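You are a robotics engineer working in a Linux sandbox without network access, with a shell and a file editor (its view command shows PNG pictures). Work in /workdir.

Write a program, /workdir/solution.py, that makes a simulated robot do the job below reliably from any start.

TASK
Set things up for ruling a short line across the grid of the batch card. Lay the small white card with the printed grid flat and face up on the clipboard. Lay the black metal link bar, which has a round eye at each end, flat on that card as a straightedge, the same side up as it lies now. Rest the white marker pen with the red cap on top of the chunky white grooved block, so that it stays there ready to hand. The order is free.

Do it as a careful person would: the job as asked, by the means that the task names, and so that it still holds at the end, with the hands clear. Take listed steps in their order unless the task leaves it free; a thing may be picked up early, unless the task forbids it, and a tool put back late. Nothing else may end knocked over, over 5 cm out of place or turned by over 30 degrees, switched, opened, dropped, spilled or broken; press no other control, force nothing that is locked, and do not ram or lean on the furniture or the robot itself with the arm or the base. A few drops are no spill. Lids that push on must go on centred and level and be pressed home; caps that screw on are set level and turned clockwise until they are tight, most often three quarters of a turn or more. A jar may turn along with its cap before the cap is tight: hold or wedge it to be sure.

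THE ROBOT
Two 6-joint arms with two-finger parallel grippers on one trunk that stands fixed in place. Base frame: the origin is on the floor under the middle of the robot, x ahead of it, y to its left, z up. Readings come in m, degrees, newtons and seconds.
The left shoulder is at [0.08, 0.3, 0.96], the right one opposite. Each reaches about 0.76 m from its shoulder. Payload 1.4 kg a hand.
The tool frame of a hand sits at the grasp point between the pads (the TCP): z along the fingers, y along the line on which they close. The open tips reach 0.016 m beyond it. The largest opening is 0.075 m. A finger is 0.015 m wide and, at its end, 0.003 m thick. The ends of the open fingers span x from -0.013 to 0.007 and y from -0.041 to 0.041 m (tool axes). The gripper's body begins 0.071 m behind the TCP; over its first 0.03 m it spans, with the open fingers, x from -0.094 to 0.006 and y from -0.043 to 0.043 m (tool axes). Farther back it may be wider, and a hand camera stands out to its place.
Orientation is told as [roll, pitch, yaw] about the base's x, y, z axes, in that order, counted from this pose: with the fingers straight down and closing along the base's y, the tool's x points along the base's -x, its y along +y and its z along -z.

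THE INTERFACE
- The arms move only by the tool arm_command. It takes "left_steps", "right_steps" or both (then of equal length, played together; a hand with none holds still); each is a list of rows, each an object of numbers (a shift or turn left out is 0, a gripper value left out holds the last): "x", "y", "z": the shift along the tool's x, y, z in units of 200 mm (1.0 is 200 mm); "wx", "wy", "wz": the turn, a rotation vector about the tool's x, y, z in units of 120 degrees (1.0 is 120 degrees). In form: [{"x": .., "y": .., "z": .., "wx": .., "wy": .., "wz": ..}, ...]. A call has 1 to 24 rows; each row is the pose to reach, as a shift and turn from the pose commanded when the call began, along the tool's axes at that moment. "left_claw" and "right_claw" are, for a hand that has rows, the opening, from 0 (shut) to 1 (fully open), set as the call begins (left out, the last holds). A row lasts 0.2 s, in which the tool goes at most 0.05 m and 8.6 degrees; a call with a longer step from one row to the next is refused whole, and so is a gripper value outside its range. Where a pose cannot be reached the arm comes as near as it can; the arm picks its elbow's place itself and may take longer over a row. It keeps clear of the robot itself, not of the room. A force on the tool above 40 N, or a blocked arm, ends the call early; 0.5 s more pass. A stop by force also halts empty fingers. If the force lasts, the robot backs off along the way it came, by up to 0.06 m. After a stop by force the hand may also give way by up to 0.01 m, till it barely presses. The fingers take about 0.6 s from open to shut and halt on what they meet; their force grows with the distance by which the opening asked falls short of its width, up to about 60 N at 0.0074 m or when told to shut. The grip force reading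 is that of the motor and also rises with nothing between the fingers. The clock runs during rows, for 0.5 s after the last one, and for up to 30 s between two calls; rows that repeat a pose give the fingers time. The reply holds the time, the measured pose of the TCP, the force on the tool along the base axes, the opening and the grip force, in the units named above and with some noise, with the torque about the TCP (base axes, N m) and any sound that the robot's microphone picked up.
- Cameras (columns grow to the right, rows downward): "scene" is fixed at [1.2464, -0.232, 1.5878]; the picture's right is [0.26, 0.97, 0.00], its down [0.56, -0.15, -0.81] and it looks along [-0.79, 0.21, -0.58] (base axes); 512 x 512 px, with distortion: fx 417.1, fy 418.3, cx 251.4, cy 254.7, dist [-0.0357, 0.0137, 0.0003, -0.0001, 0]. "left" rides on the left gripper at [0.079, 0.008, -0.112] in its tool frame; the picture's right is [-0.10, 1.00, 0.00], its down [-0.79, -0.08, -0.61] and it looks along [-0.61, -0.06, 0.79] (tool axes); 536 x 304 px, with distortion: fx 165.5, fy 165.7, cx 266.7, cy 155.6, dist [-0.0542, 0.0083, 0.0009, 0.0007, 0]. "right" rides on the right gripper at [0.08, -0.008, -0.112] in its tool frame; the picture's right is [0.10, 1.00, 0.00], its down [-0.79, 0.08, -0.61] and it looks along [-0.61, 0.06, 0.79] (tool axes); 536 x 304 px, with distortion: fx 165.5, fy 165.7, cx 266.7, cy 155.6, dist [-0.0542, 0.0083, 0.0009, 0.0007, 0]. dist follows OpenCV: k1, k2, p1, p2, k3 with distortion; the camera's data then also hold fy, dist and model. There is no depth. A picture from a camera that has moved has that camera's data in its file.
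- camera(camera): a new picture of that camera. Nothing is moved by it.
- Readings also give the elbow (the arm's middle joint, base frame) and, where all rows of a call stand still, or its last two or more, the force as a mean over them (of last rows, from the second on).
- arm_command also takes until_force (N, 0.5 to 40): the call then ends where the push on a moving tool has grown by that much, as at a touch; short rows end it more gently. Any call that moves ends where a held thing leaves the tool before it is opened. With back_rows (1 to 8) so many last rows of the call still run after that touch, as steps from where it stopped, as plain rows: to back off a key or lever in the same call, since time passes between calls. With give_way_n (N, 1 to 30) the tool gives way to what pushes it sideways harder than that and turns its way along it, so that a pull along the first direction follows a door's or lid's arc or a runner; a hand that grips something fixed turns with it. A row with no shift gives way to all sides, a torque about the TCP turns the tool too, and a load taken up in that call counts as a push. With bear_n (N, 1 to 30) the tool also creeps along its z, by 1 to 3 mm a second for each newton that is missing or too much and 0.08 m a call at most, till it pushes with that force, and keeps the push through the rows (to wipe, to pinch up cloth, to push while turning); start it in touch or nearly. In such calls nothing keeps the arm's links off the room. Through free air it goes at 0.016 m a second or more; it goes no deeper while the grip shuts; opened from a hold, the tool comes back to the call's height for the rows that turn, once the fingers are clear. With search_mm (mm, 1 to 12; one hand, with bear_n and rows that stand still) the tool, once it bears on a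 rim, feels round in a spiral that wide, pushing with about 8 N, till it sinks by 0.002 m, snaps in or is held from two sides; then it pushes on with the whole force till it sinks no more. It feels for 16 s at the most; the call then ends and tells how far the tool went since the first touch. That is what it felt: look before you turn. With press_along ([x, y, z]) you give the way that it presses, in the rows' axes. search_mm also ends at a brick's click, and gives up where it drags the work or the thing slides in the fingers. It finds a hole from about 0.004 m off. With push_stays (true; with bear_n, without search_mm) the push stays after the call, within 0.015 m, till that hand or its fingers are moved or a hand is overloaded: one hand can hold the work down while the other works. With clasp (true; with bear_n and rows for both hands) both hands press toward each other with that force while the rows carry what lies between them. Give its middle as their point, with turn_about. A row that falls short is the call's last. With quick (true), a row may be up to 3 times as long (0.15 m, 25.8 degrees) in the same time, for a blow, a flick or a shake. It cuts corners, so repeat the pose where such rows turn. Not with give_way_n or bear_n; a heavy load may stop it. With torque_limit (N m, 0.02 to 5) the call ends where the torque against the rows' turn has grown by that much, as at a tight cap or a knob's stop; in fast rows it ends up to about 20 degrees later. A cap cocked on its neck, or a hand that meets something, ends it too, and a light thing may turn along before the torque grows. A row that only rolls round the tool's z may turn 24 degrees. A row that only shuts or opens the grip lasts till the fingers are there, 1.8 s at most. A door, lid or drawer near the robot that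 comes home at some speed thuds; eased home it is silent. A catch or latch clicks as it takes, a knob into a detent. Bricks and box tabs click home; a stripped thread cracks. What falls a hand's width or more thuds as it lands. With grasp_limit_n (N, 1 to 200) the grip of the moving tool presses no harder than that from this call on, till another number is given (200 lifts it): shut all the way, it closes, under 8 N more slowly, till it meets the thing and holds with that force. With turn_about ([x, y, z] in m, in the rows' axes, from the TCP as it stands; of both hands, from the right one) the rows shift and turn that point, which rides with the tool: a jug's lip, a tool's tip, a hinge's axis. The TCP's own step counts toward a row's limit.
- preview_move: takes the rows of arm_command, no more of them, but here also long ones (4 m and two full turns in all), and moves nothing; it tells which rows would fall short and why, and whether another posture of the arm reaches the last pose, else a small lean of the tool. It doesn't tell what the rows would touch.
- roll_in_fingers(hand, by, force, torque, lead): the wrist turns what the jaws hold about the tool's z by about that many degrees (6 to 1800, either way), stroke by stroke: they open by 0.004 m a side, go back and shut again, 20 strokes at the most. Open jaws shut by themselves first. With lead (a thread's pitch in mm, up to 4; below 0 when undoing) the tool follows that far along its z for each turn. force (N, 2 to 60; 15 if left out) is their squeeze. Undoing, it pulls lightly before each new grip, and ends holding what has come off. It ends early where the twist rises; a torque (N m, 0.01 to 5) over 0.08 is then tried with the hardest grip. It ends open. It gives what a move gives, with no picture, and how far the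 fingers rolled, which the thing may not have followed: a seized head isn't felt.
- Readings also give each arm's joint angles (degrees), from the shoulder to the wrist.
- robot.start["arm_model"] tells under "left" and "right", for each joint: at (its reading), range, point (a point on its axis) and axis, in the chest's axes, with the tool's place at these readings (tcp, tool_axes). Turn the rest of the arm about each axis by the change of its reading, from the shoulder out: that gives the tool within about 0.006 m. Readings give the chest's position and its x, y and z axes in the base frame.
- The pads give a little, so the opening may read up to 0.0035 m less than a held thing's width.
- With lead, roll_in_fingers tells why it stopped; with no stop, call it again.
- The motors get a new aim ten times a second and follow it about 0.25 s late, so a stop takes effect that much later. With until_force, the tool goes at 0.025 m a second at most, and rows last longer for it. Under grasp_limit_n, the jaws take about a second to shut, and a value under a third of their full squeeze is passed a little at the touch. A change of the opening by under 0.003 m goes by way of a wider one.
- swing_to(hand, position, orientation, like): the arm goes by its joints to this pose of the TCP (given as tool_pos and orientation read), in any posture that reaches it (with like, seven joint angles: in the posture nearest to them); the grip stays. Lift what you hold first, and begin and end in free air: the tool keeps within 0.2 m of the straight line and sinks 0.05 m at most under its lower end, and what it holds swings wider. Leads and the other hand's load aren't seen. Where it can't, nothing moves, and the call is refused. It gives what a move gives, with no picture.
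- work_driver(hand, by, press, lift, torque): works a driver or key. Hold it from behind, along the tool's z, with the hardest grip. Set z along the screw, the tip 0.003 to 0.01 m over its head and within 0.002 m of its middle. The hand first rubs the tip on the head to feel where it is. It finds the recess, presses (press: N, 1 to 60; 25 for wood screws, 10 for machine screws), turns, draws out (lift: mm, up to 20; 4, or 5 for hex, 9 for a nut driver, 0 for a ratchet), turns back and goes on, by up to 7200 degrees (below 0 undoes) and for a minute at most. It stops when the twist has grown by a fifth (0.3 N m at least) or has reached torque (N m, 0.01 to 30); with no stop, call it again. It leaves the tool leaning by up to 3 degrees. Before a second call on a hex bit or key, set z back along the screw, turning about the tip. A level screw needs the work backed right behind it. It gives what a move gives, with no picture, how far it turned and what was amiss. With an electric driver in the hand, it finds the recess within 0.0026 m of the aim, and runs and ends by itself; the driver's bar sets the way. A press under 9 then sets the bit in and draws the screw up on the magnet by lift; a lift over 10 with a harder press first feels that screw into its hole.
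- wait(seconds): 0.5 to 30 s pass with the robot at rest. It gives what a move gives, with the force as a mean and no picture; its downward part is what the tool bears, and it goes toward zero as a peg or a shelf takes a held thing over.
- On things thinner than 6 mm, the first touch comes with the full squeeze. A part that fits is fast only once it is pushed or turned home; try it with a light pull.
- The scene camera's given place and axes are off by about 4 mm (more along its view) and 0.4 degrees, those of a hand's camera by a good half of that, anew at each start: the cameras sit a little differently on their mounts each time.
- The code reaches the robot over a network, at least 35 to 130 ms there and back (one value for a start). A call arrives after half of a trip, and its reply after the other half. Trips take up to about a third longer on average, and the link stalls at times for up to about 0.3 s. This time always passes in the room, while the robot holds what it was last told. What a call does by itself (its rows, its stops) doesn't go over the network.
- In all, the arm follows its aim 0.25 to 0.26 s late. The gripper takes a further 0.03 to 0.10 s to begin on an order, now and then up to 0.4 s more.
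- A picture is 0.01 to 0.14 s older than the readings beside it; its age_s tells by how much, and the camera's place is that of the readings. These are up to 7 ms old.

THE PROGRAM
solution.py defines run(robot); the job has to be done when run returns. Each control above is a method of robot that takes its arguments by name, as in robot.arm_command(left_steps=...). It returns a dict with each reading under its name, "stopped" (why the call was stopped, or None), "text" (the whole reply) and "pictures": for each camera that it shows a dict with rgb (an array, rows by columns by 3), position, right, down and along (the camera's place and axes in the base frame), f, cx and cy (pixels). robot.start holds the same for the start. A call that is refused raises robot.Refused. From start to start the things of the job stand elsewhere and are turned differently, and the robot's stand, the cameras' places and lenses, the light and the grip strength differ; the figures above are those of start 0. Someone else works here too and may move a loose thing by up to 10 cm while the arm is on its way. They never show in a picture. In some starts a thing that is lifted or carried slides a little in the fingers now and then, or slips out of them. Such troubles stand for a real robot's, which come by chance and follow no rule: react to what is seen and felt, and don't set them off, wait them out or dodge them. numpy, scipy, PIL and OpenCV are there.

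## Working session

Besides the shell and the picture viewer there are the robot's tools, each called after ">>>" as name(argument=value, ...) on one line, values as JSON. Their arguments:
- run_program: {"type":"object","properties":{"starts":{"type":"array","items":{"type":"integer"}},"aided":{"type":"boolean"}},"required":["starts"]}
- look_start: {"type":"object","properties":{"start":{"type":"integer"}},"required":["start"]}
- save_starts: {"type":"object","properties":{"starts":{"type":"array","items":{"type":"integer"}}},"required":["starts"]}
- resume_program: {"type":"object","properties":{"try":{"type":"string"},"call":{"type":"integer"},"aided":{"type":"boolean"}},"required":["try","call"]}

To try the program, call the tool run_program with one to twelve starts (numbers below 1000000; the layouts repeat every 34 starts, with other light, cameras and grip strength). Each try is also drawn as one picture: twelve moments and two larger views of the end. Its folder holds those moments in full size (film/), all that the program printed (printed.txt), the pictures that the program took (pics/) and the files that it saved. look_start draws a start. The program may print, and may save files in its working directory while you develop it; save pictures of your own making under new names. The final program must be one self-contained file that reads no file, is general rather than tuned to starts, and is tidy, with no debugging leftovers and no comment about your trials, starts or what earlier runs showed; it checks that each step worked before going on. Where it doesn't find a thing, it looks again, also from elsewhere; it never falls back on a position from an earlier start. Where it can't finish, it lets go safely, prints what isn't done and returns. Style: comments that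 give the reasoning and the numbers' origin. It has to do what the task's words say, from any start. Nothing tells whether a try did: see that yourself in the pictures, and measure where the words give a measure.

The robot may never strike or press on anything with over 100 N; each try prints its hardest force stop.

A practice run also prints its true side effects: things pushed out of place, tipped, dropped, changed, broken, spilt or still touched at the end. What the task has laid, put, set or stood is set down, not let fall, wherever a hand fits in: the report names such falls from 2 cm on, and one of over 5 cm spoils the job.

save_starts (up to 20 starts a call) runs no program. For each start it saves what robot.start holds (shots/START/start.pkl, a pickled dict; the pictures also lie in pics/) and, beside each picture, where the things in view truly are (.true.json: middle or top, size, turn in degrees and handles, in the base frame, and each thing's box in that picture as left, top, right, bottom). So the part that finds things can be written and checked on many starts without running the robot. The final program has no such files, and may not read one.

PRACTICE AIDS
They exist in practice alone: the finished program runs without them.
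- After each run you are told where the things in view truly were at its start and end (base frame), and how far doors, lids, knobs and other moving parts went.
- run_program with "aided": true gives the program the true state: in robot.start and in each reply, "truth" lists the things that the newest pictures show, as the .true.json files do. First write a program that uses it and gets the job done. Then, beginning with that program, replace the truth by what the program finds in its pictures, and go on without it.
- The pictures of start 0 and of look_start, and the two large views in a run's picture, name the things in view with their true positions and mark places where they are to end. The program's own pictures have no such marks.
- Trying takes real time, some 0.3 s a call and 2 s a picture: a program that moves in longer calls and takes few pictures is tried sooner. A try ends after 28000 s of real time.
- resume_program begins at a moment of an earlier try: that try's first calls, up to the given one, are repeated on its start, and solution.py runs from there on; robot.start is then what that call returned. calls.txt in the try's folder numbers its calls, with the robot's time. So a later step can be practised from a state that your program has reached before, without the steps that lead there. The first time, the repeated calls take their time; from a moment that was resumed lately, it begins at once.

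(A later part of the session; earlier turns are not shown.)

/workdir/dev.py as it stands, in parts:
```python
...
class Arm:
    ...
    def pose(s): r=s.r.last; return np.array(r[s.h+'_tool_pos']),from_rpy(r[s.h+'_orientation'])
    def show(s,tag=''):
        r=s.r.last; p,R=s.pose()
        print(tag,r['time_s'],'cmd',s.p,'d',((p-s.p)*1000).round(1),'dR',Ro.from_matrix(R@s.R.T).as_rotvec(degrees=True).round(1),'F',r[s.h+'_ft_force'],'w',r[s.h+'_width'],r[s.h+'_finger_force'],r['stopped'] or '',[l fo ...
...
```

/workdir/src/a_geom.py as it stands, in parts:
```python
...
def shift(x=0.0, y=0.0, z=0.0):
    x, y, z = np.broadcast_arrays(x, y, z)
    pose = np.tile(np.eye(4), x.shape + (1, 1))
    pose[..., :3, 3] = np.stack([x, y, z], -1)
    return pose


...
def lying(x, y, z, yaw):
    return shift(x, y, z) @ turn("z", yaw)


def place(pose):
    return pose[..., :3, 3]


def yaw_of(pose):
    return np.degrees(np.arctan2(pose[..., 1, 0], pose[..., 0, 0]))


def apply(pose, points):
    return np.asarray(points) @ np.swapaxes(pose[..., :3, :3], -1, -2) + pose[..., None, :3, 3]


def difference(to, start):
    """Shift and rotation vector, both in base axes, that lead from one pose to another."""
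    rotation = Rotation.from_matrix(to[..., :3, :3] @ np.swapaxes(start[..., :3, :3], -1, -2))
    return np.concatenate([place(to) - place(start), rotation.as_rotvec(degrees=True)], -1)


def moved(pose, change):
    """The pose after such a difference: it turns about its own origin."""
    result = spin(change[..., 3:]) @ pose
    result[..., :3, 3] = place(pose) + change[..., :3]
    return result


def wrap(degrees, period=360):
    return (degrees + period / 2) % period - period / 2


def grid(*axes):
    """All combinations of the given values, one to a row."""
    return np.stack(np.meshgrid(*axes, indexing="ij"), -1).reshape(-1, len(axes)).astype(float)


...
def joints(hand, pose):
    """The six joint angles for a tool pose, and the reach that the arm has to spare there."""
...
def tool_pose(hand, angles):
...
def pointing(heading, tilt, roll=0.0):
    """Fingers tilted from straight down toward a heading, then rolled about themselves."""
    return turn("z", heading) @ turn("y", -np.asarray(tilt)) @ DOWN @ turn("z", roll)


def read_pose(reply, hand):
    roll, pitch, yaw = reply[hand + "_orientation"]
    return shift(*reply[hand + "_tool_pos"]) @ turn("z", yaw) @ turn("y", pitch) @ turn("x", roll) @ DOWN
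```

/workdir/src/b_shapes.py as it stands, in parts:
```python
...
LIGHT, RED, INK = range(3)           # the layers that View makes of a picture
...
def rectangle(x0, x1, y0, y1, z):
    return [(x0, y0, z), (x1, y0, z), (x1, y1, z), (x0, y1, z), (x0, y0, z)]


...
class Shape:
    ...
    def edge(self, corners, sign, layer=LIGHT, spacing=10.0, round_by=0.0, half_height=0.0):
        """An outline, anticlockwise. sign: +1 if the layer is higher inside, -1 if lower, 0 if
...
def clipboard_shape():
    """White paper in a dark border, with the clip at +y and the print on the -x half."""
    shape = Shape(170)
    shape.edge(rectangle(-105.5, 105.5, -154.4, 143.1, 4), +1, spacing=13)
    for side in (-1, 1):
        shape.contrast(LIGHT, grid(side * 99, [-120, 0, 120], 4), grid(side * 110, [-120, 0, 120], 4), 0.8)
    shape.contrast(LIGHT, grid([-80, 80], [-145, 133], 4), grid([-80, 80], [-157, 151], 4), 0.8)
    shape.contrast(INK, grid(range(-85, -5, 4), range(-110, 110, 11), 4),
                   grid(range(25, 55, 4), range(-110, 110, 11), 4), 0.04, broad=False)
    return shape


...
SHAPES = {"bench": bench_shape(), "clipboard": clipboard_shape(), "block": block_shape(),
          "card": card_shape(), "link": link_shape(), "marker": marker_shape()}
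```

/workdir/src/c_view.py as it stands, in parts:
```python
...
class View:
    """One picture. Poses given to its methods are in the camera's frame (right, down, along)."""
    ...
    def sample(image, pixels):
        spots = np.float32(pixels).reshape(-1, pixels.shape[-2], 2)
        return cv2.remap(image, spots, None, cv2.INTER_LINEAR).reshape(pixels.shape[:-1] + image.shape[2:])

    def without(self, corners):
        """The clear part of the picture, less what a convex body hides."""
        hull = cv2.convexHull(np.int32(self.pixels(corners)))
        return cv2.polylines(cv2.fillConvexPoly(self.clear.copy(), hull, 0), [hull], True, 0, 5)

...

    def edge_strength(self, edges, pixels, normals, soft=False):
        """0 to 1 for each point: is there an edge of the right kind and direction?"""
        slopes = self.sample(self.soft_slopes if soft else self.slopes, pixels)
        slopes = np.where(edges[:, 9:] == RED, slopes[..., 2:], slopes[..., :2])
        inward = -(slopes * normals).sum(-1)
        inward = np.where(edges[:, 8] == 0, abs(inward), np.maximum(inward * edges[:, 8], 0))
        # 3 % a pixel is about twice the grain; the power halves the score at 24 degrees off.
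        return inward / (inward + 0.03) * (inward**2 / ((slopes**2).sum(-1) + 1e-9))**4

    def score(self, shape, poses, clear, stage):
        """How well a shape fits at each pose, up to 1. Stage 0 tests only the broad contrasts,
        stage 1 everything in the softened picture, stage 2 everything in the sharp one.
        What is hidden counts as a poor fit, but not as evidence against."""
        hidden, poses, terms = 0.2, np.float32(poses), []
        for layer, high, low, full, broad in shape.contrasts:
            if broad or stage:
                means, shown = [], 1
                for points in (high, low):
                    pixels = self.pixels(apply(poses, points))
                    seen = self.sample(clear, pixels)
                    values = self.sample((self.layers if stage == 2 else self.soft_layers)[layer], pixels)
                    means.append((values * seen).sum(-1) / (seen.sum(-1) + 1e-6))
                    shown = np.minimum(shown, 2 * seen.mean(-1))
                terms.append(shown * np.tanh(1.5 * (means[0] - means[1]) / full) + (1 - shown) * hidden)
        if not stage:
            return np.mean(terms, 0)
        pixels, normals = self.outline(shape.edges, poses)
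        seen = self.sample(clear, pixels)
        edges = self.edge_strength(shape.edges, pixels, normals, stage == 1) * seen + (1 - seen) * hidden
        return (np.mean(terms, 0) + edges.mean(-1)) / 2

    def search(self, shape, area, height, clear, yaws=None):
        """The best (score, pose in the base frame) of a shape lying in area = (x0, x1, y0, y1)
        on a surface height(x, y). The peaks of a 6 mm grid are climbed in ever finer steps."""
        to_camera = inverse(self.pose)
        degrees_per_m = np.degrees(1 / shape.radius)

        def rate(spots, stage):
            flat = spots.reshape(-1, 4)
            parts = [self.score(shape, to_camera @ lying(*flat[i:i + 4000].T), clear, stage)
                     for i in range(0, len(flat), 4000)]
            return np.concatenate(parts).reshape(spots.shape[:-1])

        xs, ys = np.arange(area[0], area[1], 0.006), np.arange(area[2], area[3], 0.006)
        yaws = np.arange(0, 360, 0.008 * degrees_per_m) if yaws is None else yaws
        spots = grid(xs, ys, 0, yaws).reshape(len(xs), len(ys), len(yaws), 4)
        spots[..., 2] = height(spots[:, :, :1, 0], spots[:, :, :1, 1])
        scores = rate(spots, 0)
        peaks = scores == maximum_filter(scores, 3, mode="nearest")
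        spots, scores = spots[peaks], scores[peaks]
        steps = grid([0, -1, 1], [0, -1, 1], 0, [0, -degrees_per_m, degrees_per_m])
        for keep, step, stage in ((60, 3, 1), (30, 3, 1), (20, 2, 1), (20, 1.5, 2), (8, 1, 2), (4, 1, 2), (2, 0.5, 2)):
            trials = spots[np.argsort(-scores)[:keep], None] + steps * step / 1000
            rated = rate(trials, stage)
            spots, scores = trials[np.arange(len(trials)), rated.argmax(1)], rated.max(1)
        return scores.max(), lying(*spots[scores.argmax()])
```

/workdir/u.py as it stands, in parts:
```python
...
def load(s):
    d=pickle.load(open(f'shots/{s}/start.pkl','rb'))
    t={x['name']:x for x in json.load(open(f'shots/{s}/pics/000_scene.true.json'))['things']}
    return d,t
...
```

```bash
cd /workdir && python - <<'E'
import re
s=open('src/b_shapes.py').read()
s=s.replace('''    shape.edge(rectangle(-105.5, 105.5, -154.4, 143.1, 4), +1, spacing=13)''','''    shape.edge(rectangle(-105.5, 105.5, -148.7, 148.7, 4), +1, spacing=13)''')
s=s.replace("grid([-80, 80], [-145, 133], 4), grid([-80, 80], [-157, 151], 4), 0.8)","grid([-80, 80], [-139, 139], 4), grid([-80, 80], [-152, 156], 4), 0.8)")
s=s.replace('"""White paper in a dark border, with the clip at +y and the print on the -x half."""','"""An A4 sheet in a dark border, with the clip at +y and the print on the -x half."""')
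open('src/b_shapes.py','w').write(s)
s=open('src/c_view.py').read()
old=s[s.index("        for keep, step, stage in"):s.index("        return scores.max()")]
new='''        for keep, step, stage in ((300, 3, 0), (60, 3, 1), (30, 3, 1), (15, 2, 1), (15, 1.5, 2),
                                  (10, 1.5, 2), (6, 1, 2), (4, 1, 2), (2, 0.5, 2)):
            spots = spots[np.argsort(-scores)[:keep]]
            if keep == 15:                       # most shapes fit nearly as well end for end
                spots = np.vstack([spots, spots[:3] + (0, 0, 0, 180)])
            trials = spots[:, None] + steps * step / 1000
            rated = rate(trials, stage)
            spots, scores = trials[np.arange(len(trials)), rated.argmax(1)], rated.max(1)
'''
open('src/c_view.py','w').write(s.replace(old,new))
E
cat > src/d_world.py <<'E'

# ------------------------------------------------------------------------------------------
# Where everything is
# ------------------------------------------------------------------------------------------

BENCH_TOP = 0.9
PAPER_TOP, CARD_TOP, BLOCK_TOP = 0.904, 0.9055, 0.958
HALF_SIZE = {"clipboard": (0.114, 0.16), "block": (0.109, 0.04), "card": (0.0635, 0.038),
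             "link": (0.0595, 0.016), "marker": (0.0675, 0.01)}


def finger_corners(width):
    """The two fingers, in tool axes: pyramids with flat inner faces, as the hand cameras show."""
    finger = np.array([(0.007, 0, 0.016), (0.007, 0.003, 0.016), (-0.01, 0, 0.01), (-0.07, 0, -0.06),
                       (0.009, 0, -0.062), (0.009, 0.022, -0.062), (-0.02, 0.022, -0.08)])
    return [(finger + (0, width / 2, 0)) * (1, side, 1) for side in (-1, 1)]


class World:
    """A Kalman filter over the three large things and the errors of cameras and arms.

    The hands are several degrees from where they are read, which would be centimetres on the
    bench. So each picture is first fitted to the edges of bench, clipboard and block. An arm's
    error is modelled as six joint offsets, a shift of the camera on its mount, and a remainder
    (play, sag) that holds only near the posture in which it was seen."""

    SLOTS = {"bench": slice(0, 3), "clipboard": slice(3, 6), "block": slice(6, 9),
             "scene": slice(9, 15), "left": slice(15, 30), "right": slice(30, 45)}
    REMAINDER = np.array([0.003] * 3 + [0.4] * 3)
    FIRST_SIGHT = np.array([0.008, 0.008, 1.0])

    def __init__(self, robot):
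        self.robot = robot
        self.state = np.zeros(45)
        arm = [3.0] * 6 + [0.0025] * 3 + list(self.REMAINDER)        # the robot's stated errors
        self.spread = np.diag(np.square([0.0] * 9 + [0.005] * 3 + [0.4] * 3 + arm * 2))
        self.last_look = {}                      # hand: its read pose at its last picture
        self.things = {}                         # name: pose, as last seen
        self.random = np.random.default_rng(0)

    def nearness(self, hand, reading):
        """How much of the remainder still holds: it fades over 15 cm or 50 degrees."""
        change = difference(reading, self.last_look.get(hand, reading))
        return np.exp(-norm(change[:3]) / 0.15 - norm(change[3:]) / 50)

    def error(self, hand, reading, state):
        """What has to be added to a read pose to get the true one."""
        own, angles = state[..., self.SLOTS[hand]], joints(hand, reading)[0]
        return (difference(tool_pose(hand, angles + own[..., :6]), tool_pose(hand, angles))
                + own[..., 9:] * self.nearness(hand, reading))

    def true_pose(self, hand, reading):
        return moved(reading, self.error(hand, reading, self.state))

    def reading_for(self, hand, pose):
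        reading = pose
        for _ in range(3):
            reading = moved(pose, -self.error(hand, reading, self.state))
        return reading

    def landmark_pose(self, name, state):
        x, y, yaw = np.moveaxis(state[..., self.SLOTS[name]], -1, 0)
        return lying(x, y, BENCH_TOP, yaw)

    def note(self, name, pose):
        """Record a thing; a landmark starts afresh in the filter."""
        self.things[name] = pose
        if name in self.SLOTS:
            slot = self.SLOTS[name]
            self.state[slot] = *place(pose)[:2], yaw_of(pose)
            self.spread[slot, :] = self.spread[:, slot] = 0
            self.spread[slot, slot] = np.diag(self.FIRST_SIGHT**2)

    def look(self, camera):
        """A new picture with its corrected pose."""
        reply = self.robot.camera(camera=camera)
        view, slot = View(reply["pictures"][camera]), self.SLOTS[camera]
        if camera == "scene":
            def camera_pose(state):
                return moved(view.told, state[..., slot])
        else:
            reading = read_pose(reply, camera)
            mount = inverse(reading) @ view.told
            body = [(x, side * y, z) for side in (-1, 1)
                    for x, y, z in ((0.008, 0.046, -0.058), (-0.02, 0.06, -0.085), (-0.05, 0.06, -0.12))]
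            for part in finger_corners(reply[camera + "_width"]) + [body]:
                view.clear = view.without(apply(inverse(mount), part))
            keep, noise = np.ones(45), np.zeros(45)
            keep[slot][9:] = 0.9 * self.nearness(camera, reading)
            noise[slot] = [0.1] * 6 + [0.0001] * 3 + list(self.REMAINDER * np.sqrt(1 - keep[slot][9:]**2))
            noise[3:9] = [0.0004, 0.0004, 0.1] * 2                   # loose things may creep
            self.state *= keep
            self.spread = self.spread * np.outer(keep, keep) + np.diag(noise**2)
            self.last_look[camera] = reading

            def camera_pose(state):
                tool = moved(reading, self.error(camera, reading, state))
                return tool @ shift(*np.moveaxis(state[..., slot][..., 6:9], -1, 0)) @ mount
        view.fit = self.register(view, camera_pose) if "bench" in self.things else 0.0
        view.pose = camera_pose(self.state)
        return view

    def past_block(self, view, camera_pose):
        """The part of the picture in which the bench's top can be seen."""
        if "block" not in self.things:
            return view.clear
        corners = grid([-0.107, 0.107], [-0.038, 0.038], [0.012, 0.058])
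        return view.without(apply(inverse(camera_pose) @ self.things["block"], corners))

    def register(self, view, camera_pose):
        """Update the filter from the landmarks' edges. Returns the share of them that fit."""
        names = [name for name in self.SLOTS if name in self.things]
        edges = np.vstack([SHAPES[name].edges for name in names])
        on_block = np.concatenate([[name == "block"] * len(SHAPES[name].edges) for name in names])

        def outline(state):
            to_camera = inverse(camera_pose(state))
            parts = [view.outline(SHAPES[name].edges, to_camera @ self.landmark_pose(name, state)) for name in names]
            return [np.concatenate(part, -2) for part in zip(*parts)]

        def slopes(state, normals):
            nudges = np.diag(np.sqrt(np.diag(self.spread)) * 0.1 + 1e-9)
            pixels = outline(np.vstack([state, state + nudges]))[0]
            return ((pixels[1:] - pixels[0]) * normals).sum(-1).T / np.diag(nudges)

        def settle(state):
            """Pull the outline onto the nearest fitting edges, with a shrinking catch range."""
            for step, catch in enumerate((8, 5, 4, 3, 2.5, 2)):
                pixels, normals = outline(state)
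                if step % 3 == 0:
                    slope, past_block = slopes(state, normals), self.past_block(view, camera_pose(state))
                offsets = np.arange(-catch - 0.5, catch + 0.6, 0.5)
                probes = pixels + offsets[:, None, None] * normals
                seen = worth * np.where(on_block, view.sample(view.clear, pixels), view.sample(past_block, pixels))
                strength = view.edge_strength(edges, probes, normals) * view.sample(view.clear, probes)
                steepness = abs(view.inward_slope(edges, probes, normals)[0])
                strength *= steepness == maximum_filter(steepness, (3, 1))
                strength = strength[1:-1] * np.exp(-(offsets[1:-1, None] / catch)**2)
                gaps, found = offsets[1 + strength.argmax(0)], strength.max(0) * seen
                wanted = gaps + slope @ (state - self.state)
                for _ in range(2):
                    # Neighbouring points share their errors, so each counts as 1.4 pixels of noise.
                    weights = 0.5 * found / (1 + (gaps / (0.4 * catch))**2)**2
                    spread = np.linalg.solve(np.eye(45) + self.spread @ (slope.T * weights) @ slope, self.spread)
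                    change = spread @ (slope.T * weights) @ wanted
                    gaps = wanted - slope @ change
                state = self.state + change
            surprise = change @ (slope.T * weights) @ gaps           # squared, in standard deviations
            return found.sum() - 0.2 * seen.sum() - surprise / 4, found.sum() / (seen.sum() + 5), state, spread

        # Distant points crowd into few pixels and tell less.
        gaps = norm(np.diff(outline(self.state)[0], axis=0), axis=1)
        worth = np.minimum(np.minimum(np.r_[gaps, 6], np.r_[6, gaps]) / 6, 1)
        guesses = self.random.multivariate_normal(self.state, self.spread, 2500, check_valid="ignore")
        pixels, normals = outline(guesses)
        merit = ((view.edge_strength(edges, pixels, normals, True) - 0.2) * view.sample(view.clear, pixels)) @ worth
        starts = [self.state, *guesses[np.argsort(-merit)[:9]]]
        _, fit, state, spread = max(map(settle, starts), key=lambda result: result[0])
        if fit > 0.35:                           # chance matches reach about 0.25
            self.state, self.spread = state, (spread + spread.T) / 2
            self.things.update({name: self.landmark_pose(name, state) for name in names})
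        return fit

E
python - <<'E'
s=open('/workdir/src/c_view.py').read()
old=s[s.index("    def edge_strength"):s.index("    def score")]
new='''    def inward_slope(self, edges, pixels, normals, soft=False):
        """The rise of each edge's layer per pixel toward the inside, and the square of its whole slope."""
        slopes = self.sample(self.soft_slopes if soft else self.slopes, pixels)
        across, down = (np.where(edges[:, 9] == RED, slopes[..., 2 + i], slopes[..., i]) for i in (0, 1))
        return -across * normals[..., 0] - down * normals[..., 1], across * across + down * down + 1e-9

    def edge_strength(self, edges, pixels, normals, soft=False):
        """0 to 1 for each point: is there an edge of the right kind and direction?"""
        inward, whole = self.inward_slope(edges, pixels, normals, soft)
        inward = np.where(edges[:, 8] == 0, abs(inward), np.maximum(inward * edges[:, 8], 0))
        # 3 % a pixel is about twice the grain; the power halves the score at 24 degrees off.
        return inward / (inward + 0.03) * np.square(np.square(inward * inward / whole))

'''
open('/workdir/src/c_view.py','w').write(s.replace(old,new))
E
cat > t2.py <<'E'
import sys,time,pickle
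exec(''.join(open(f'src/{n}.py').read() for n in('a_geom','b_shapes','c_view','d_world')))
np.set_printoptions(precision=1,suppress=True,linewidth=200)
N={'clipboard':'clipboard','block':'white nest block','card':'index card','link':'link arm','marker':'marker pen'}
class R:
    def camera(s,camera): return s.r
for s in sys.argv[1:]:
    L=pickle.load(open(f'runs/005_start{s}/log.pkl','rb')); T={t['name']:t for t in L[0][2]['truth']}
    r=R(); r.r=L[0][2]; w=World(r); v=w.look('scene'); flat=lambda x,y:.9
    w.note('bench',v.search(SHAPES['bench'],(.4,.6,.3,.52),flat,v.clear,[0])[1]); o=place(w.things['bench'])
    for n,a in(('clipboard',(o[0]+.05,o[0]+.22,o[1]-.53,o[1]-.32)),('block',(o[0]+.03,o[0]+.22,o[1]-.3,o[1]-.08))): w.note(n,v.search(SHAPES[n],a,flat,v.clear)[1])
    print('start',s,round(w.look('scene').fit,2))
    for n,k,rep in L:
        if n!='camera' or k['camera']=='scene': continue
        r.r=rep; t0=time.time(); v=w.look(k['camera']); t1=time.time()-t0; h=k['camera']
        out=f"{h[0]} {v.fit:.2f} {t1:.1f}s loc{(w.state[w.SLOTS[h]][9:12]*1000).round().astype(int)}"
        for n in ('link','marker') if h=='left' else ('card',):
            c=T[N[n]]['centre']; sc,p=v.search(SHAPES[n],(c[0]-.1,c[0]+.1,c[1]-.1,c[1]+.1),flat,w.past_block(v,v.pose))
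            e=(place(p)-c)*1000; out+=f' |{n[:2]} {sc:.2f} {e[0]:3.0f} {e[1]:3.0f} {wrap(yaw_of(p)-T[N[n]]["yaw"]):3.0f}'
        print(out)
    print(w.state[:9]*([1000,1000,1]*3),T[N['block']]['centre'],w.state[15:21],w.state[21:24]*1000,w.state[30:36],w.state[36:39]*1000)
E
export OMP_NUM_THREADS=1 OPENBLAS_NUM_THREADS=1; (python t2.py 2 4 > v/o0 2>&1 & python t2.py 11 21 > v/o1 2>&1; wait); paste v/o0 v/o1
```

```text
start 2 0.62	start 11 0.64
Traceback (most recent call last):	Traceback (most recent call last):
  File "/workdir/t2.py", line 15, in <module>	  File "/workdir/t2.py", line 15, in <module>
    r.r=rep; t0=time.time(); v=w.look(k['camera']); t1=time.time()-t0; h=k['camera']	    r.r=rep; t0=time.time(); v=w.look(k['camera']); t1=time.time()-t0; h=k['camera']
  File "<string>", line 475, in look	  File "<string>", line 475, in look
  File "<string>", line 120, in read_pose	  File "<string>", line 120, in read_pose
KeyError: 'left_orientation'	KeyError: 'left_orientation'
```

```bash
cd /workdir && python - <<'E'
s=open('/workdir/src/d_world.py').read()
s=s.replace('''        self.last_look = {} ''','''        self.mounts = {hand: inverse(read_pose(robot.start, hand)) @ View(robot.start["pictures"][hand]).told
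                       for hand in ARM_FOOT}
        self.reply = robot.start                 # the newest readings
        self.last_look = {} ''')
s=s.replace('''        reply = self.robot.camera(camera=camera)
        view, slot = View(reply["pictures"][camera]), self.SLOTS[camera]''','''        view, slot = View(self.robot.camera(camera=camera)["pictures"][camera]), self.SLOTS[camera]''')
s=s.replace('''            reading = read_pose(reply, camera)
            mount = inverse(reading) @ view.told
''','''            mount = self.mounts[camera]
            reading = view.told @ inverse(mount)
''').replace('finger_corners(reply[','finger_corners(self.reply[')
open('/workdir/src/d_world.py','w').write(s)
E
sed -i 's/r=R(); r.r=L\[0\]\[2\]/r=R(); r.start=r.r=L[0][2]/' t2.py
export OMP_NUM_THREADS=1 OPENBLAS_NUM_THREADS=1; (python t2.py 2 4 > v/o0 2>&1 & python t2.py 11 21 > v/o1 2>&1; wait); paste v/o0 v/o1
```

```text
start 2 0.62	start 11 0.64
l 0.73 0.4s loc[1 0 1] |li 0.65   9   5  -3 |ma 0.82  12   6  -1	l 0.66 0.4s loc[1 0 1] |li 0.84   2   5  -1 |ma 0.78   5   6  -1
l 0.68 0.3s loc[1 1 1] |li 0.67  -6 110 -29 |ma 0.79  11   6  -1	l 0.65 0.4s loc[2 0 1] |li 0.83  -1   7   1 |ma 0.60 -29   7 -179
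l 0.67 0.4s loc[ 0 -1 -1] |li 0.64 -44 102 -38 |ma 0.40  46   7 -180	l 0.62 0.4s loc[-1 -1  0] |li 0.78   2   7   1 |ma 0.70   7   7   0
l 0.59 0.3s loc[1 1 2] |li 0.63  99 -92  11 |ma 0.84   3   5   0	l 0.59 0.6s loc[0 1 2] |li 0.57  14 -12  19 |ma 0.85  -0   9  -0
l 0.62 0.4s loc[-1 -2 -1] |li 0.77   4   4  -1 |ma 0.55   3   0   0	l 0.58 0.4s loc[-1 -1  0] |li 0.73   1   0   5 |ma 0.65   1   6   2
l 0.63 0.3s loc[1 0 0] |li 0.63   6  79 -167 |ma 0.38  44   6 -176	l 0.56 0.5s loc[1 0 1] |li 0.75   0   6   0 |ma 0.67   4   7   0
l 0.53 0.4s loc[-1  0 -1] |li 0.47 113  67 -46 |ma 0.20  32   2  76	l 0.51 0.4s loc[ 0  0 -1] |li 0.32 104 -14 155 |ma 0.20  20  29 166
l 0.53 0.3s loc[ 0  0 -1] |li 0.20 -100 -100 155 |ma 0.20  32   2 152	l 0.50 0.5s loc[ 1  2 -1] |li 0.20 -100 -100 -141 |ma 0.20  32  32  -1
l 0.53 0.4s loc[1 1 0] |li 0.20 -100 -100 155 |ma 0.20  32  86 152	l 0.50 0.4s loc[2 1 0] |li 0.21 -91 -112 120 |ma 0.20  32  80  15
l 0.71 0.4s loc[ 1 -1 -1] |li 0.54 -101  65 -171 |ma 0.64   3   3   4	l 0.68 0.5s loc[ 2 -1 -1] |li 0.62 -51  71  73 |ma 0.39 -89 -40  61
l 0.71 0.4s loc[1 1 1] |li 0.65   4   4  -1 |ma 0.82   9   4  -1	l 0.68 0.4s loc[1 0 1] |li 0.85  -1   6   0 |ma 0.78   2   8  -1
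r 0.69 0.4s loc[0 0 0] |ca 0.79   3   5   1	r 0.64 0.5s loc[-2  0 -2] |ca 0.80  -3   5  -1
r 0.67 0.5s loc[1 1 0] |ca 0.61   2   6   1	r 0.62 0.4s loc[-3  0 -2] |ca 0.79  -2   6  -0
r 0.66 0.4s loc[1 1 0] |ca 0.68   1   6   0	r 0.64 0.3s loc[-3  0 -1] |ca 0.84  -2   6  -0
r 0.71 0.4s loc[-2  0  0] |ca 0.81   1   5   0	r 0.72 0.3s loc[-4  1 -1] |ca 0.79   0   8  -1
r 0.74 0.4s loc[-2 -1  0] |ca 0.82   1   4   0	r 0.68 0.3s loc[-1 -2  1] |ca 0.80   1   7  -1
r 0.51 0.3s loc[ 0 -1  1] |ca 0.79   9  -1   0	r 0.55 0.5s loc[ 1 -2  2] |ca 0.76   3   9  -0
r 0.68 0.3s loc[ 2 -3 -2] |ca 0.31 -93 103 151	r 0.62 0.4s loc[ 0 -1  0] |ca 0.34 -56 106 155
r 0.66 0.8s loc[ 0 -3  0] |ca 0.35 106  30 -23	r 0.67 0.4s loc[-1  0 -3] |ca 0.22  20  82 154
r 0.60 0.4s loc[ 1 -1 -1] |ca 0.20 -100 -100 -168	r 0.57 0.5s loc[ 0  0 -1] |ca 0.20 -100 -100  64
r 0.69 0.8s loc[1 2 1] |ca 0.79   3   2   1	r 0.68 0.4s loc[-1  0  0] |ca 0.83   6   6  -0
[501.6 410.1   0.1 638.5 -17.7   1.9 645.8 205.8  -0. ] [0.645, 0.204, 0.935] [ 0.7  1.1 -1.5  2.   0.2 -1.1] [ 1.6  2.6 -0.4] [-0.3  0.4  0.6 -0.8  0.1  1.3] [-2.   1.7  0.6]	[502.7 415.    0.2 640.5 -12.3   2.1 647.4 211.5  -0. ] [0.645, 0.204, 0.935] [ 0.1  2.5 -3.8  3.9  3.1 -1.5] [-0.4  1.  -1.1] [ 1.  -2.1  2.9 -4.4 -0.5 -0.1] [-0.1  2.7  1.4]
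start 4 0.67	start 21 0.65
l 0.66 0.4s loc[-1  1  0] |li 0.80   1   8   0 |ma 0.81   3   9   0	l 0.64 0.3s loc[-1  1 -1] |li 0.73  -9   3   0 |ma 0.82  -5   3  -1
l 0.66 0.5s loc[ 0  1 -1] |li 0.80  -1   9  -1 |ma 0.81   2   9   0	l 0.61 0.5s loc[ 0 -1 -1] |li 0.82  -6   3   0 |ma 0.79  -4   4  -1
l 0.61 0.4s loc[-2  0 -1] |li 0.61  93 100 168 |ma 0.49  92   6 176	l 0.62 0.5s loc[-1 -1  0] |li 0.84  -3   3  -1 |ma 0.36  88  22 140
l 0.53 0.5s loc[0 3 1] |li 0.62  -3   9  -1 |ma 0.84  -2  10   0	l 0.55 0.4s loc[-2 -2  0] |li 0.62  83 -92  50 |ma 0.84  -6   6  -1
l 0.57 0.5s loc[ 1 -2  0] |li 0.50  12   4 161 |ma 0.54  -0   7   1	l 0.54 0.6s loc[-2  2 -2] |li 0.84  -5   2  -1 |ma 0.55  -3   3  -2
l 0.53 0.5s loc[-1  1 -2] |li 0.59  92  75 168 |ma 0.47  90  -3 163	l 0.57 0.4s loc[ 1  0 -1] |li 0.82  -3   4  -1 |ma 0.36 100  17 136
l 0.49 0.4s loc[-1 -2 -3] |li 0.21  91 -70 -153 |ma 0.20  32 -22   1	l 0.47 0.4s loc[ 0 -4 -1] |li 0.26  27 -20  74 |ma 0.20  32 -40 -25
l 0.51 0.5s loc[-1  0 -3] |li 0.20 -100 -100   0 |ma 0.20  32  -4 -61	l 0.45 0.6s loc[ 1 -1 -2] |li 0.20 -100 -100 -167 |ma 0.23  65 -103  52
l 0.55 0.4s loc[ 0 -1 -3] |li 0.20 -100 -100   0 |ma 0.20  32  32 146	l 0.49 0.5s loc[ 0 -3 -2] |li 0.20 -100 -100 -167 |ma 0.20  32  26 151
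l 0.65 0.4s loc[ 1 -1 -1] |li 0.62  70  83 -154 |ma 0.43 -98 -108 -88	l 0.65 0.4s loc[ 0  0 -3] |li 0.68 -102  65 -149 |ma 0.54 -81 -68  38
l 0.67 0.6s loc[0 0 2] |li 0.80   4   7  -1 |ma 0.81   6   7   0	l 0.65 0.4s loc[0 1 2] |li 0.77  -2   4   1 |ma 0.82   2   4  -1
r 0.62 0.4s loc[1 0 0] |ca 0.76   3   7   0	r 0.62 0.5s loc[-1  0 -1] |ca 0.71   0   3  -1
r 0.60 0.5s loc[2 1 2] |ca 0.79   1   8  -0	r 0.62 0.4s loc[0 1 0] |ca 0.75  -1   4  -1
r 0.59 0.5s loc[2 1 2] |ca 0.81   0   8  -1	r 0.62 0.4s loc[0 1 0] |ca 0.79  -2   3  -1
r 0.53 0.4s loc[ 0 -1  0] |ca 0.81  -1   7  -1	r 0.66 0.4s loc[0 1 0] |ca 0.78  -3   4  -1
r 0.67 0.4s loc[-1  0  0] |ca 0.66  -1   6  -0	r 0.71 0.4s loc[-2  0  0] |ca 0.76  -3   3  -1
r 0.51 0.4s loc[-1 -1  0] |ca 0.61   7  -7  -2	r 0.48 0.5s loc[0 0 1] |ca 0.66   5  -2  -1
r 0.63 0.4s loc[ 5 -4 -1] |ca 0.32 -89 107  84	r 0.61 0.4s loc[ 2 -2 -1] |ca 0.33  70 107 -47
r 0.60 0.5s loc[ 2 -4  1] |ca 0.30  -3 105  47	r 0.61 0.4s loc[ 1 -2 -1] |ca 0.32  26  93 126
r 0.59 0.3s loc[ 3 -2 -2] |ca 0.20 -100 -100  -5	r 0.51 0.3s loc[ 2 -1 -1] |ca 0.20 -100 -70 -115
r 0.59 0.5s loc[1 2 1] |ca 0.72  -2  -0   0	r 0.63 0.4s loc[1 1 0] |ca 0.73   0   1  -1
[449.  409.1  -0.1 583.1 -19.1   1.7 556.3 217.  176.1] [0.559, 0.217, 0.935] [ 0.1 -1.1  0.9  0.2 -1.2  3.5] [ 4.6 -1.8 -1.4] [-0.6  1.8 -0.6  2.  -0.4  0.4] [-0.3  0.9  0.9]	[450.9 459.5  -0.1 586.   31.1   1.7 595.3 255.   -0.4] [0.595, 0.254, 0.935] [-0.6 -0.9  1.4 -2.1  1.   4.5] [-3.   1.6  0.2] [-0.3  0.1  1.2 -0.9 -0.7  2.9] [ 0.3 -1.3  1.2]
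```

```bash
cd /workdir && python - <<'E'
s=open('/workdir/src/d_world.py').read()
s=s.replace("return np.exp(-norm(change[:3]) / 0.15 - norm(change[3:]) / 50)","return np.exp(-norm(change[..., :3], axis=-1) / 0.15 - norm(change[..., 3:], axis=-1) / 50)[..., None]")
s+='''    def obstacles(self, but=()):
        """Boxes (pose, low corner, high corner) that the hands keep clear of, the bench's top first."""
        bench = self.things["bench"]
        boxes = [(bench, low, high) for low, high in FURNITURE]
        for name, top in (("block", 0.071), ("link", 0.026), ("marker", 0.018)):
            if name in self.things and name not in but:
                x, y = HALF_SIZE[name]
                boxes.append((self.things[name], (-x, -y, 0), (x, y, top)))
        if "clipboard" in self.things:
            boxes.append((self.things["clipboard"], (-0.052, 0.115, 0), (0.052, 0.16, 0.019)))      # its clip
        return boxes

'''
s=s.replace('''

def finger_corners''','''
# What belongs to the bench, as boxes measured from its front left corner.
FURNITURE = [((0, -1.6, -0.04), (0.8, 0, 0)),                    # the top
             ((0.06, 0.084, -0.04), (0.8, 0.8, 0)),              # the next bench
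             ((-0.02, 0.088, -0.9), (0.11, 0.16, 1.0)),          # the post with its pipe and hook
             ((-0.05, -0.585, -0.045), (0.018, -0.426, 0)),      # the red tag
             ((0.045, -1.2, 0), (0.4, -0.84, 0.2)),              # the clamping fixture
             ((0.16, -0.85, 0.1), (0.24, -0.81, 0.17)),          # its swing stop
             ((0.167, -0.767, 0), (0.211, -0.723, 0.022)),       # the sensor box
             ((0.28, -0.7, 0), (0.8, -0.2, 0.04))]               # the coil of cable


def finger_corners''')
open('/workdir/src/d_world.py','w').write(s)
E
cat > src/e_arm.py <<'E'

# ------------------------------------------------------------------------------------------
# Moving an arm
# ------------------------------------------------------------------------------------------

FULL_OPENING = 0.075


def finger_points(width):
    """Points along the fingers' outer edges, in tool axes."""
    return np.vstack([np.linspace(finger[1], finger[base], 6)
                      for finger in finger_corners(width) for base in (3, 5)])


# The rest of the hand as balls (x, y, z, radius) in tool axes: body, camera, wrist.
HAND_BALLS = np.vstack([grid([-0.004, -0.044, -0.084], [-0.038, 0, 0.038], [-0.08, -0.1], 0.01),
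                        grid(0.08, [-0.016, 0.016], -0.118, 0.018),
                        grid(-0.044, 0, [-0.13, -0.17, -0.21], 0.042)])


def clearance(poses, points, boxes, radii=0.0):
    """For each pose, the least distance from the points that ride with it to the boxes."""
    least = np.full(poses.shape[:-2], np.inf)
    for pose, low, high in boxes:
        local = apply(np.float32(inverse(pose) @ poses), np.float32(points))
        outside = np.maximum(np.float32(low) - local, local - np.float32(high))
        distance = norm(np.maximum(outside, 0), axis=-1) + np.minimum(outside.max(-1), 0)
        least = np.minimum(least, (distance - radii).min(-1))
    return least


def straight(start, end, step):
    """Poses from start to end, in steps that one row of a command may take."""
    change = difference(end, start)
    count = int(max(norm(change[:3]) / step, norm(change[3:]) / min(8.0, 500 * step))) + 1
    return list(moved(start, change * np.arange(1, count + 1)[:, None] / count))


class Arm:
    """Takes true poses, and turns them into commands for the soft, slightly miscalibrated arm."""

    def __init__(self, world, hand):
        self.world, self.hand = world, hand
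        self.command = self.reading              # rows count from the last commanded pose
        self.stopped = None

    @property
    def reading(self):
        return read_pose(self.world.reply, self.hand)

    @property
    def pose(self):
        return self.world.true_pose(self.hand, self.reading)

    @property
    def width(self):
        return self.world.reply[self.hand + "_width"]

    def reach(self, poses):
        """Reach to spare at these poses in m, below 0 if they cannot be reached.
        A degree from a joint's limit counts as a millimetre."""
        angles, spare = joints(self.hand, self.world.reading_for(self.hand, poses))
        return np.minimum(spare, (JOINT_LIMITS - abs(angles[..., 2:])).min(-1) / 1000)

    def raised(self, pose, by):
        """The pose lifted, and drawn toward the shoulder as far as the reach up there demands."""
        inward = np.subtract(ARM_FOOT[self.hand], place(pose))[:2]
        poses = shift(*np.outer(inward / norm(inward), np.arange(0, 0.2, 0.002)), by) @ pose
        return poses[np.argmax(np.minimum(self.reach(poses), 0.003))]

    def play(self, commands, opening=None, **options):
        """Send commanded poses as rows, 24 to a call. False if a call was cut short."""
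        if opening is not None:
            options[self.hand + "_claw"] = float(np.clip(opening / FULL_OPENING, 0, 1))
        for first in range(0, len(commands), 24):
            part = np.array(commands[first:first + 24])
            rows = difference(inverse(self.command) @ part, np.eye(4)) / np.repeat([0.2, 120], 3)
            options[self.hand + "_steps"] = [dict(zip(("x", "y", "z", "wx", "wy", "wz"), row)) for row in rows.tolist()]
            self.world.reply = self.world.robot.arm_command(**options)
            self.stopped = self.world.reply["stopped"]
            if self.stopped:                     # the command then stays as far along as the tool got
                way = np.array([pose for a, b in zip([self.command, *part], part) for pose in straight(a, b, 0.002)])
                self.command = way[norm(difference(way, self.reading) * np.repeat([1, 0.002], 3), axis=1).argmin()]
                return False
            self.command = part[-1]
        return True

    def follow(self, commands, step, **options):
        way = [pose for a, b in zip([self.command, *commands], commands) for pose in straight(a, b, step)]
        return self.play(way, **options)

    def move(self, *poses, step=0.03, **options):
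        """Through these poses on straight lines; friction leaves the hand up to a centimetre off."""
        return self.follow(self.world.reading_for(self.hand, np.array(poses)), step, **options)

    def nudge(self, *poses, step=0.01, **options):
        """Like move, but keeps the lead that the command has over the hand, so it ends closer."""
        lead = np.clip(difference(self.command, self.reading), *np.outer([-1, 1], np.repeat([0.025, 7], 3)))
        return self.follow(moved(self.world.reading_for(self.hand, np.array(poses)), lead), step, **options)

    def settle(self, pose, within=0.002):
        for _ in range(4):
            miss = difference(pose, self.pose)
            if norm(miss[:3]) < within and norm(miss[3:]) < 2:
                break
            self.nudge(pose)

    def grip(self, opening, **options):
        self.play([self.command] * 4, opening, **options)

    def travel(self, goal, load=np.zeros((0, 3)), but=(), **options):
        """Up, across and down, as low as leaves 2 cm of room: a load that slips then falls least.
        The way across is straight in the joints, so all of it can be reached."""
        boxes, ways = self.world.obstacles(but), []
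        points = np.vstack([finger_points(self.width), load])
        for height in BENCH_TOP + np.arange(0.04, 0.18, 0.015):
            ends = np.array([self.raised(pose, max(0, height - place(pose)[2])) for pose in (self.pose, goal)])
            angles = joints(self.hand, self.world.reading_for(self.hand, ends))[0]
            count = 2 + int(abs(angles[1] - angles[0]).max() / 5 + norm(place(ends[1]) - place(ends[0])) / 0.06)
            way = self.world.true_pose(self.hand, tool_pose(self.hand, np.linspace(*angles, count)))
            room = min(clearance(way, points, boxes).min(),
                       clearance(way, HAND_BALLS[:, :3], boxes, HAND_BALLS[:, 3]).min())
            ways.append((min(room, 0.02) - height / 100, way))
        return self.move(*max(ways, key=lambda option: option[0])[1], goal, step=0.04, **options)

    def touch_down(self, pose):
        """Lower the hand to this pose and on till it sinks no more. The arm is soft (0.4 N a mm),
        so that presses with about 2 N, far less than the force readings could show.
        Returns how far above the pose it came to rest."""
        self.nudge(shift(z=0.003) @ pose)
        for _ in range(9):
            miss = difference(pose, self.pose)
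            miss[2] = -0.004
            before = place(self.pose)[2]
            self.follow([moved(self.command, miss * (0.5, 0.5, 1, 0, 0, 0))], 0.01)
            if before - place(self.pose)[2] < 0.0012:
                break
        return place(self.pose)[2] - place(pose)[2]

E
cat > harness.py <<'E'
import sys,pickle,glob,traceback,numpy as np
np.set_printoptions(precision=1,suppress=True,linewidth=220)
def source(names=None): return ''.join(open(f).read() for f in sorted(glob.glob('/workdir/src/*.py')) if names is None or f.split('/')[-1][0] in names)
N={'clipboard':'clipboard','block':'white nest block','card':'index card','link':'link arm','marker':'marker pen'}
class Rec:
    def __init__(s,robot): s.r=robot; s.log=[('start',{},robot.start)]; s.Refused=robot.Refused; s.start=robot.start; s.T={}; s.upd(robot.start)
    def upd(s,r):
        s.now={t['name']:t for t in r.get('truth',[])}; s.T.update(s.now)
    def __getattr__(s,n):
        def f(**k):
            r=getattr(s.r,n)(**k); s.log.append((n,k,r)); s.upd(r); return r
        return f
    def tr(s,n):
        t=s.now.get(N[n]); return f"{n}={t['centre']} y{t['yaw']} t{t['tilt']}" if t else n+'=?'
    def save(s): pickle.dump(s.log,open('log.pkl','wb'))
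def instrument(G):
    A=G['Arm']; play=A.play
    def p2(s,c,opening=None,**k):
        r=play(s,c,opening,**k); rep=s.world.reply; lead=G['difference'](s.command,s.reading)
        who='/'.join(f.name for f in traceback.extract_stack()[-5:-1] if f.name not in('follow','run','<module>','main'))
        print(f"  [{len(s.world.robot.log)-1}] {rep['time_s']:.0f}s {who} n{len(c)}",G['place'](s.pose)*1000,'lead',lead[:3]*1000,f"{np.linalg.norm(lead[3:]):.1f}",'F',np.round(rep[s.hand+'_ft_force']).astype(int),'w',round(s.width*1000,1),rep[s.hand+'_finger_force'],rep['stopped'] or '',*[l for l in rep['text'].split('\n') if not l.startswith(('left_','right_','chest','time','left joints','right joints','truth'))])
        return r
    A.play=p2
    W=G['World']; look=W.look
    def l2(s,cam):
        v=look(s,cam); s.robot.log[-1][1].update(pose=v.pose,things=dict(s.things),fit=v.fit,width=s.reply.get(cam+'_width'),finds=[])
        print(f"  [{len(s.robot.log)-1}] look {cam} fit {v.fit:.2f}",s.state[s.SLOTS[cam]][-6:]*([1000]*3+[1]*3)); return v
    W.look=l2
E
cat > solution.py <<'E'
import sys; sys.path.insert(0,'/workdir')
from harness import *
exec(source('abcde')); instrument(globals())
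def run(robot):
    sys.stdout=open('out.txt','w',1)
    r=Rec(robot)
    try:
        w=World(r); v=w.look('scene'); flat=lambda x,y:.9
        w.note('bench',v.search(SHAPES['bench'],(.4,.6,.3,.52),flat,v.clear,[0])[1]); o=place(w.things['bench'])
        for n,a in(('clipboard',(o[0]+.05,o[0]+.22,o[1]-.53,o[1]-.32)),('block',(o[0]+.03,o[0]+.22,o[1]-.3,o[1]-.08))): w.note(n,v.search(SHAPES[n],a,flat,v.clear)[1])
        w.look('scene')
        a=Arm(w,'right'); a.move(shift(z=.09)@a.pose)
        B=w.things['bench']
        for P in(shift(-.02,-.69,.14)@pointing(0,25),shift(.05,-.66,.1)@pointing(0,25,90)):
            a.travel(B@P); w.look('right')
        for tilt in(35,62,55):
            P=B@shift(.2,-.665,.06)@pointing(0,tilt); a.travel(P,opening=.03); a.settle(P); w.look('right')
            for z in np.arange(.05,-.005,-.006):
                z0=place(a.pose)[2]; a.follow([shift(z=-.006)@a.command],.01)
            r.camera(camera='scene'); a.move(P)
    finally: r.save()
E
```

```text
(no output)
```

>>> run_program(starts=[0], aided=true)

```text
start 0: the program ran to its end; ended at 58 s after 55 calls; force stops 0; side effects: none; picture: runs/008_start0/film.png
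truly, at the start (base frame, m): index card middle [0.512, -0.403, 0.901], turned -42.0 degrees; clipboard middle [0.586, -0.063, 0.91], turned 2.0 degrees; link arm middle [0.605, 0.343, 0.907], turned 4.0 degrees; marker pen middle [0.615, 0.266, 0.909], turned 173.0 degrees; white nest block middle [0.595, 0.154, 0.935], turned 0.0 degrees; near fixture clamp middle [0.537, -0.587, 1.013], turned to 31.0 degrees (shut 0.0, open 95.0); black link arm bush middle [0.648, 0.346, 0.92], slid to 0.0 (shut 0.0, open 0.01); near fixture swing stop middle [0.67, -0.463, 1.043], turned to -90.0 degrees (shut -90.0, open 0.0); red tag middle [0.443, -0.145, 0.879], turned 0.0 degrees; sensor lead middle [0.731, -0.55, 0.931]; thin grey lead middle [0.744, 0.065, 0.906]; round sensor connector middle [0.685, -0.245, 0.907], turned 9.0 degrees
truly, at the end (base frame, m): index card middle [0.512, -0.403, 0.901], turned -42.0 degrees; clipboard middle [0.586, -0.063, 0.91], turned 2.0 degrees; link arm middle [0.605, 0.343, 0.907], turned 4.0 degrees; marker pen middle [0.615, 0.266, 0.909], turned 173.0 degrees; white nest block middle [0.595, 0.154, 0.935], turned 0.0 degrees; round sensor connector middle [0.685, -0.245, 0.907], turned 9.0 degrees; near fixture swing stop middle [0.67, -0.463, 1.043], turned to -90.0 degrees (shut -90.0, open 0.0); white plug middle [0.836, -0.209, 0.951], turned -5.0 degrees; black link arm bush middle [0.648, 0.346, 0.92], slid to 0.0 (shut 0.0, open 0.01); sensor lead middle [0.731, -0.55, 0.931]; red tag middle [0.443, -0.145, 0.879], turned 0.0 degrees; black sensor bracket middle [0.867, -0.475, 1.003], turned 0.0 degrees; near fixture clamp middle [0.537, -0.587, 1.013], turned to 31.0 degrees (shut 0.0, open 95.0); plywood jig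 middle [0.913, -0.532, 0.961], turned 0.0 degrees; black mains lead middle [1.01, -0.239, 0.968]; thin grey lead middle [0.744, 0.065, 0.906]
truly, parts that move: near fixture clamp turns from 0 (shut) to 95 (open) degrees: 31 at the start, 31 to 31 on the way, 31 at the end; black link arm bush slides from 0 (shut) to 10 (open) mm: 0 at the start, 0 to 0 on the way, 0 at the end; near fixture swing stop turns from -90 (shut) to 0 (open) degrees: -90 at the start, -90 to -90 on the way, -90 at the end
```

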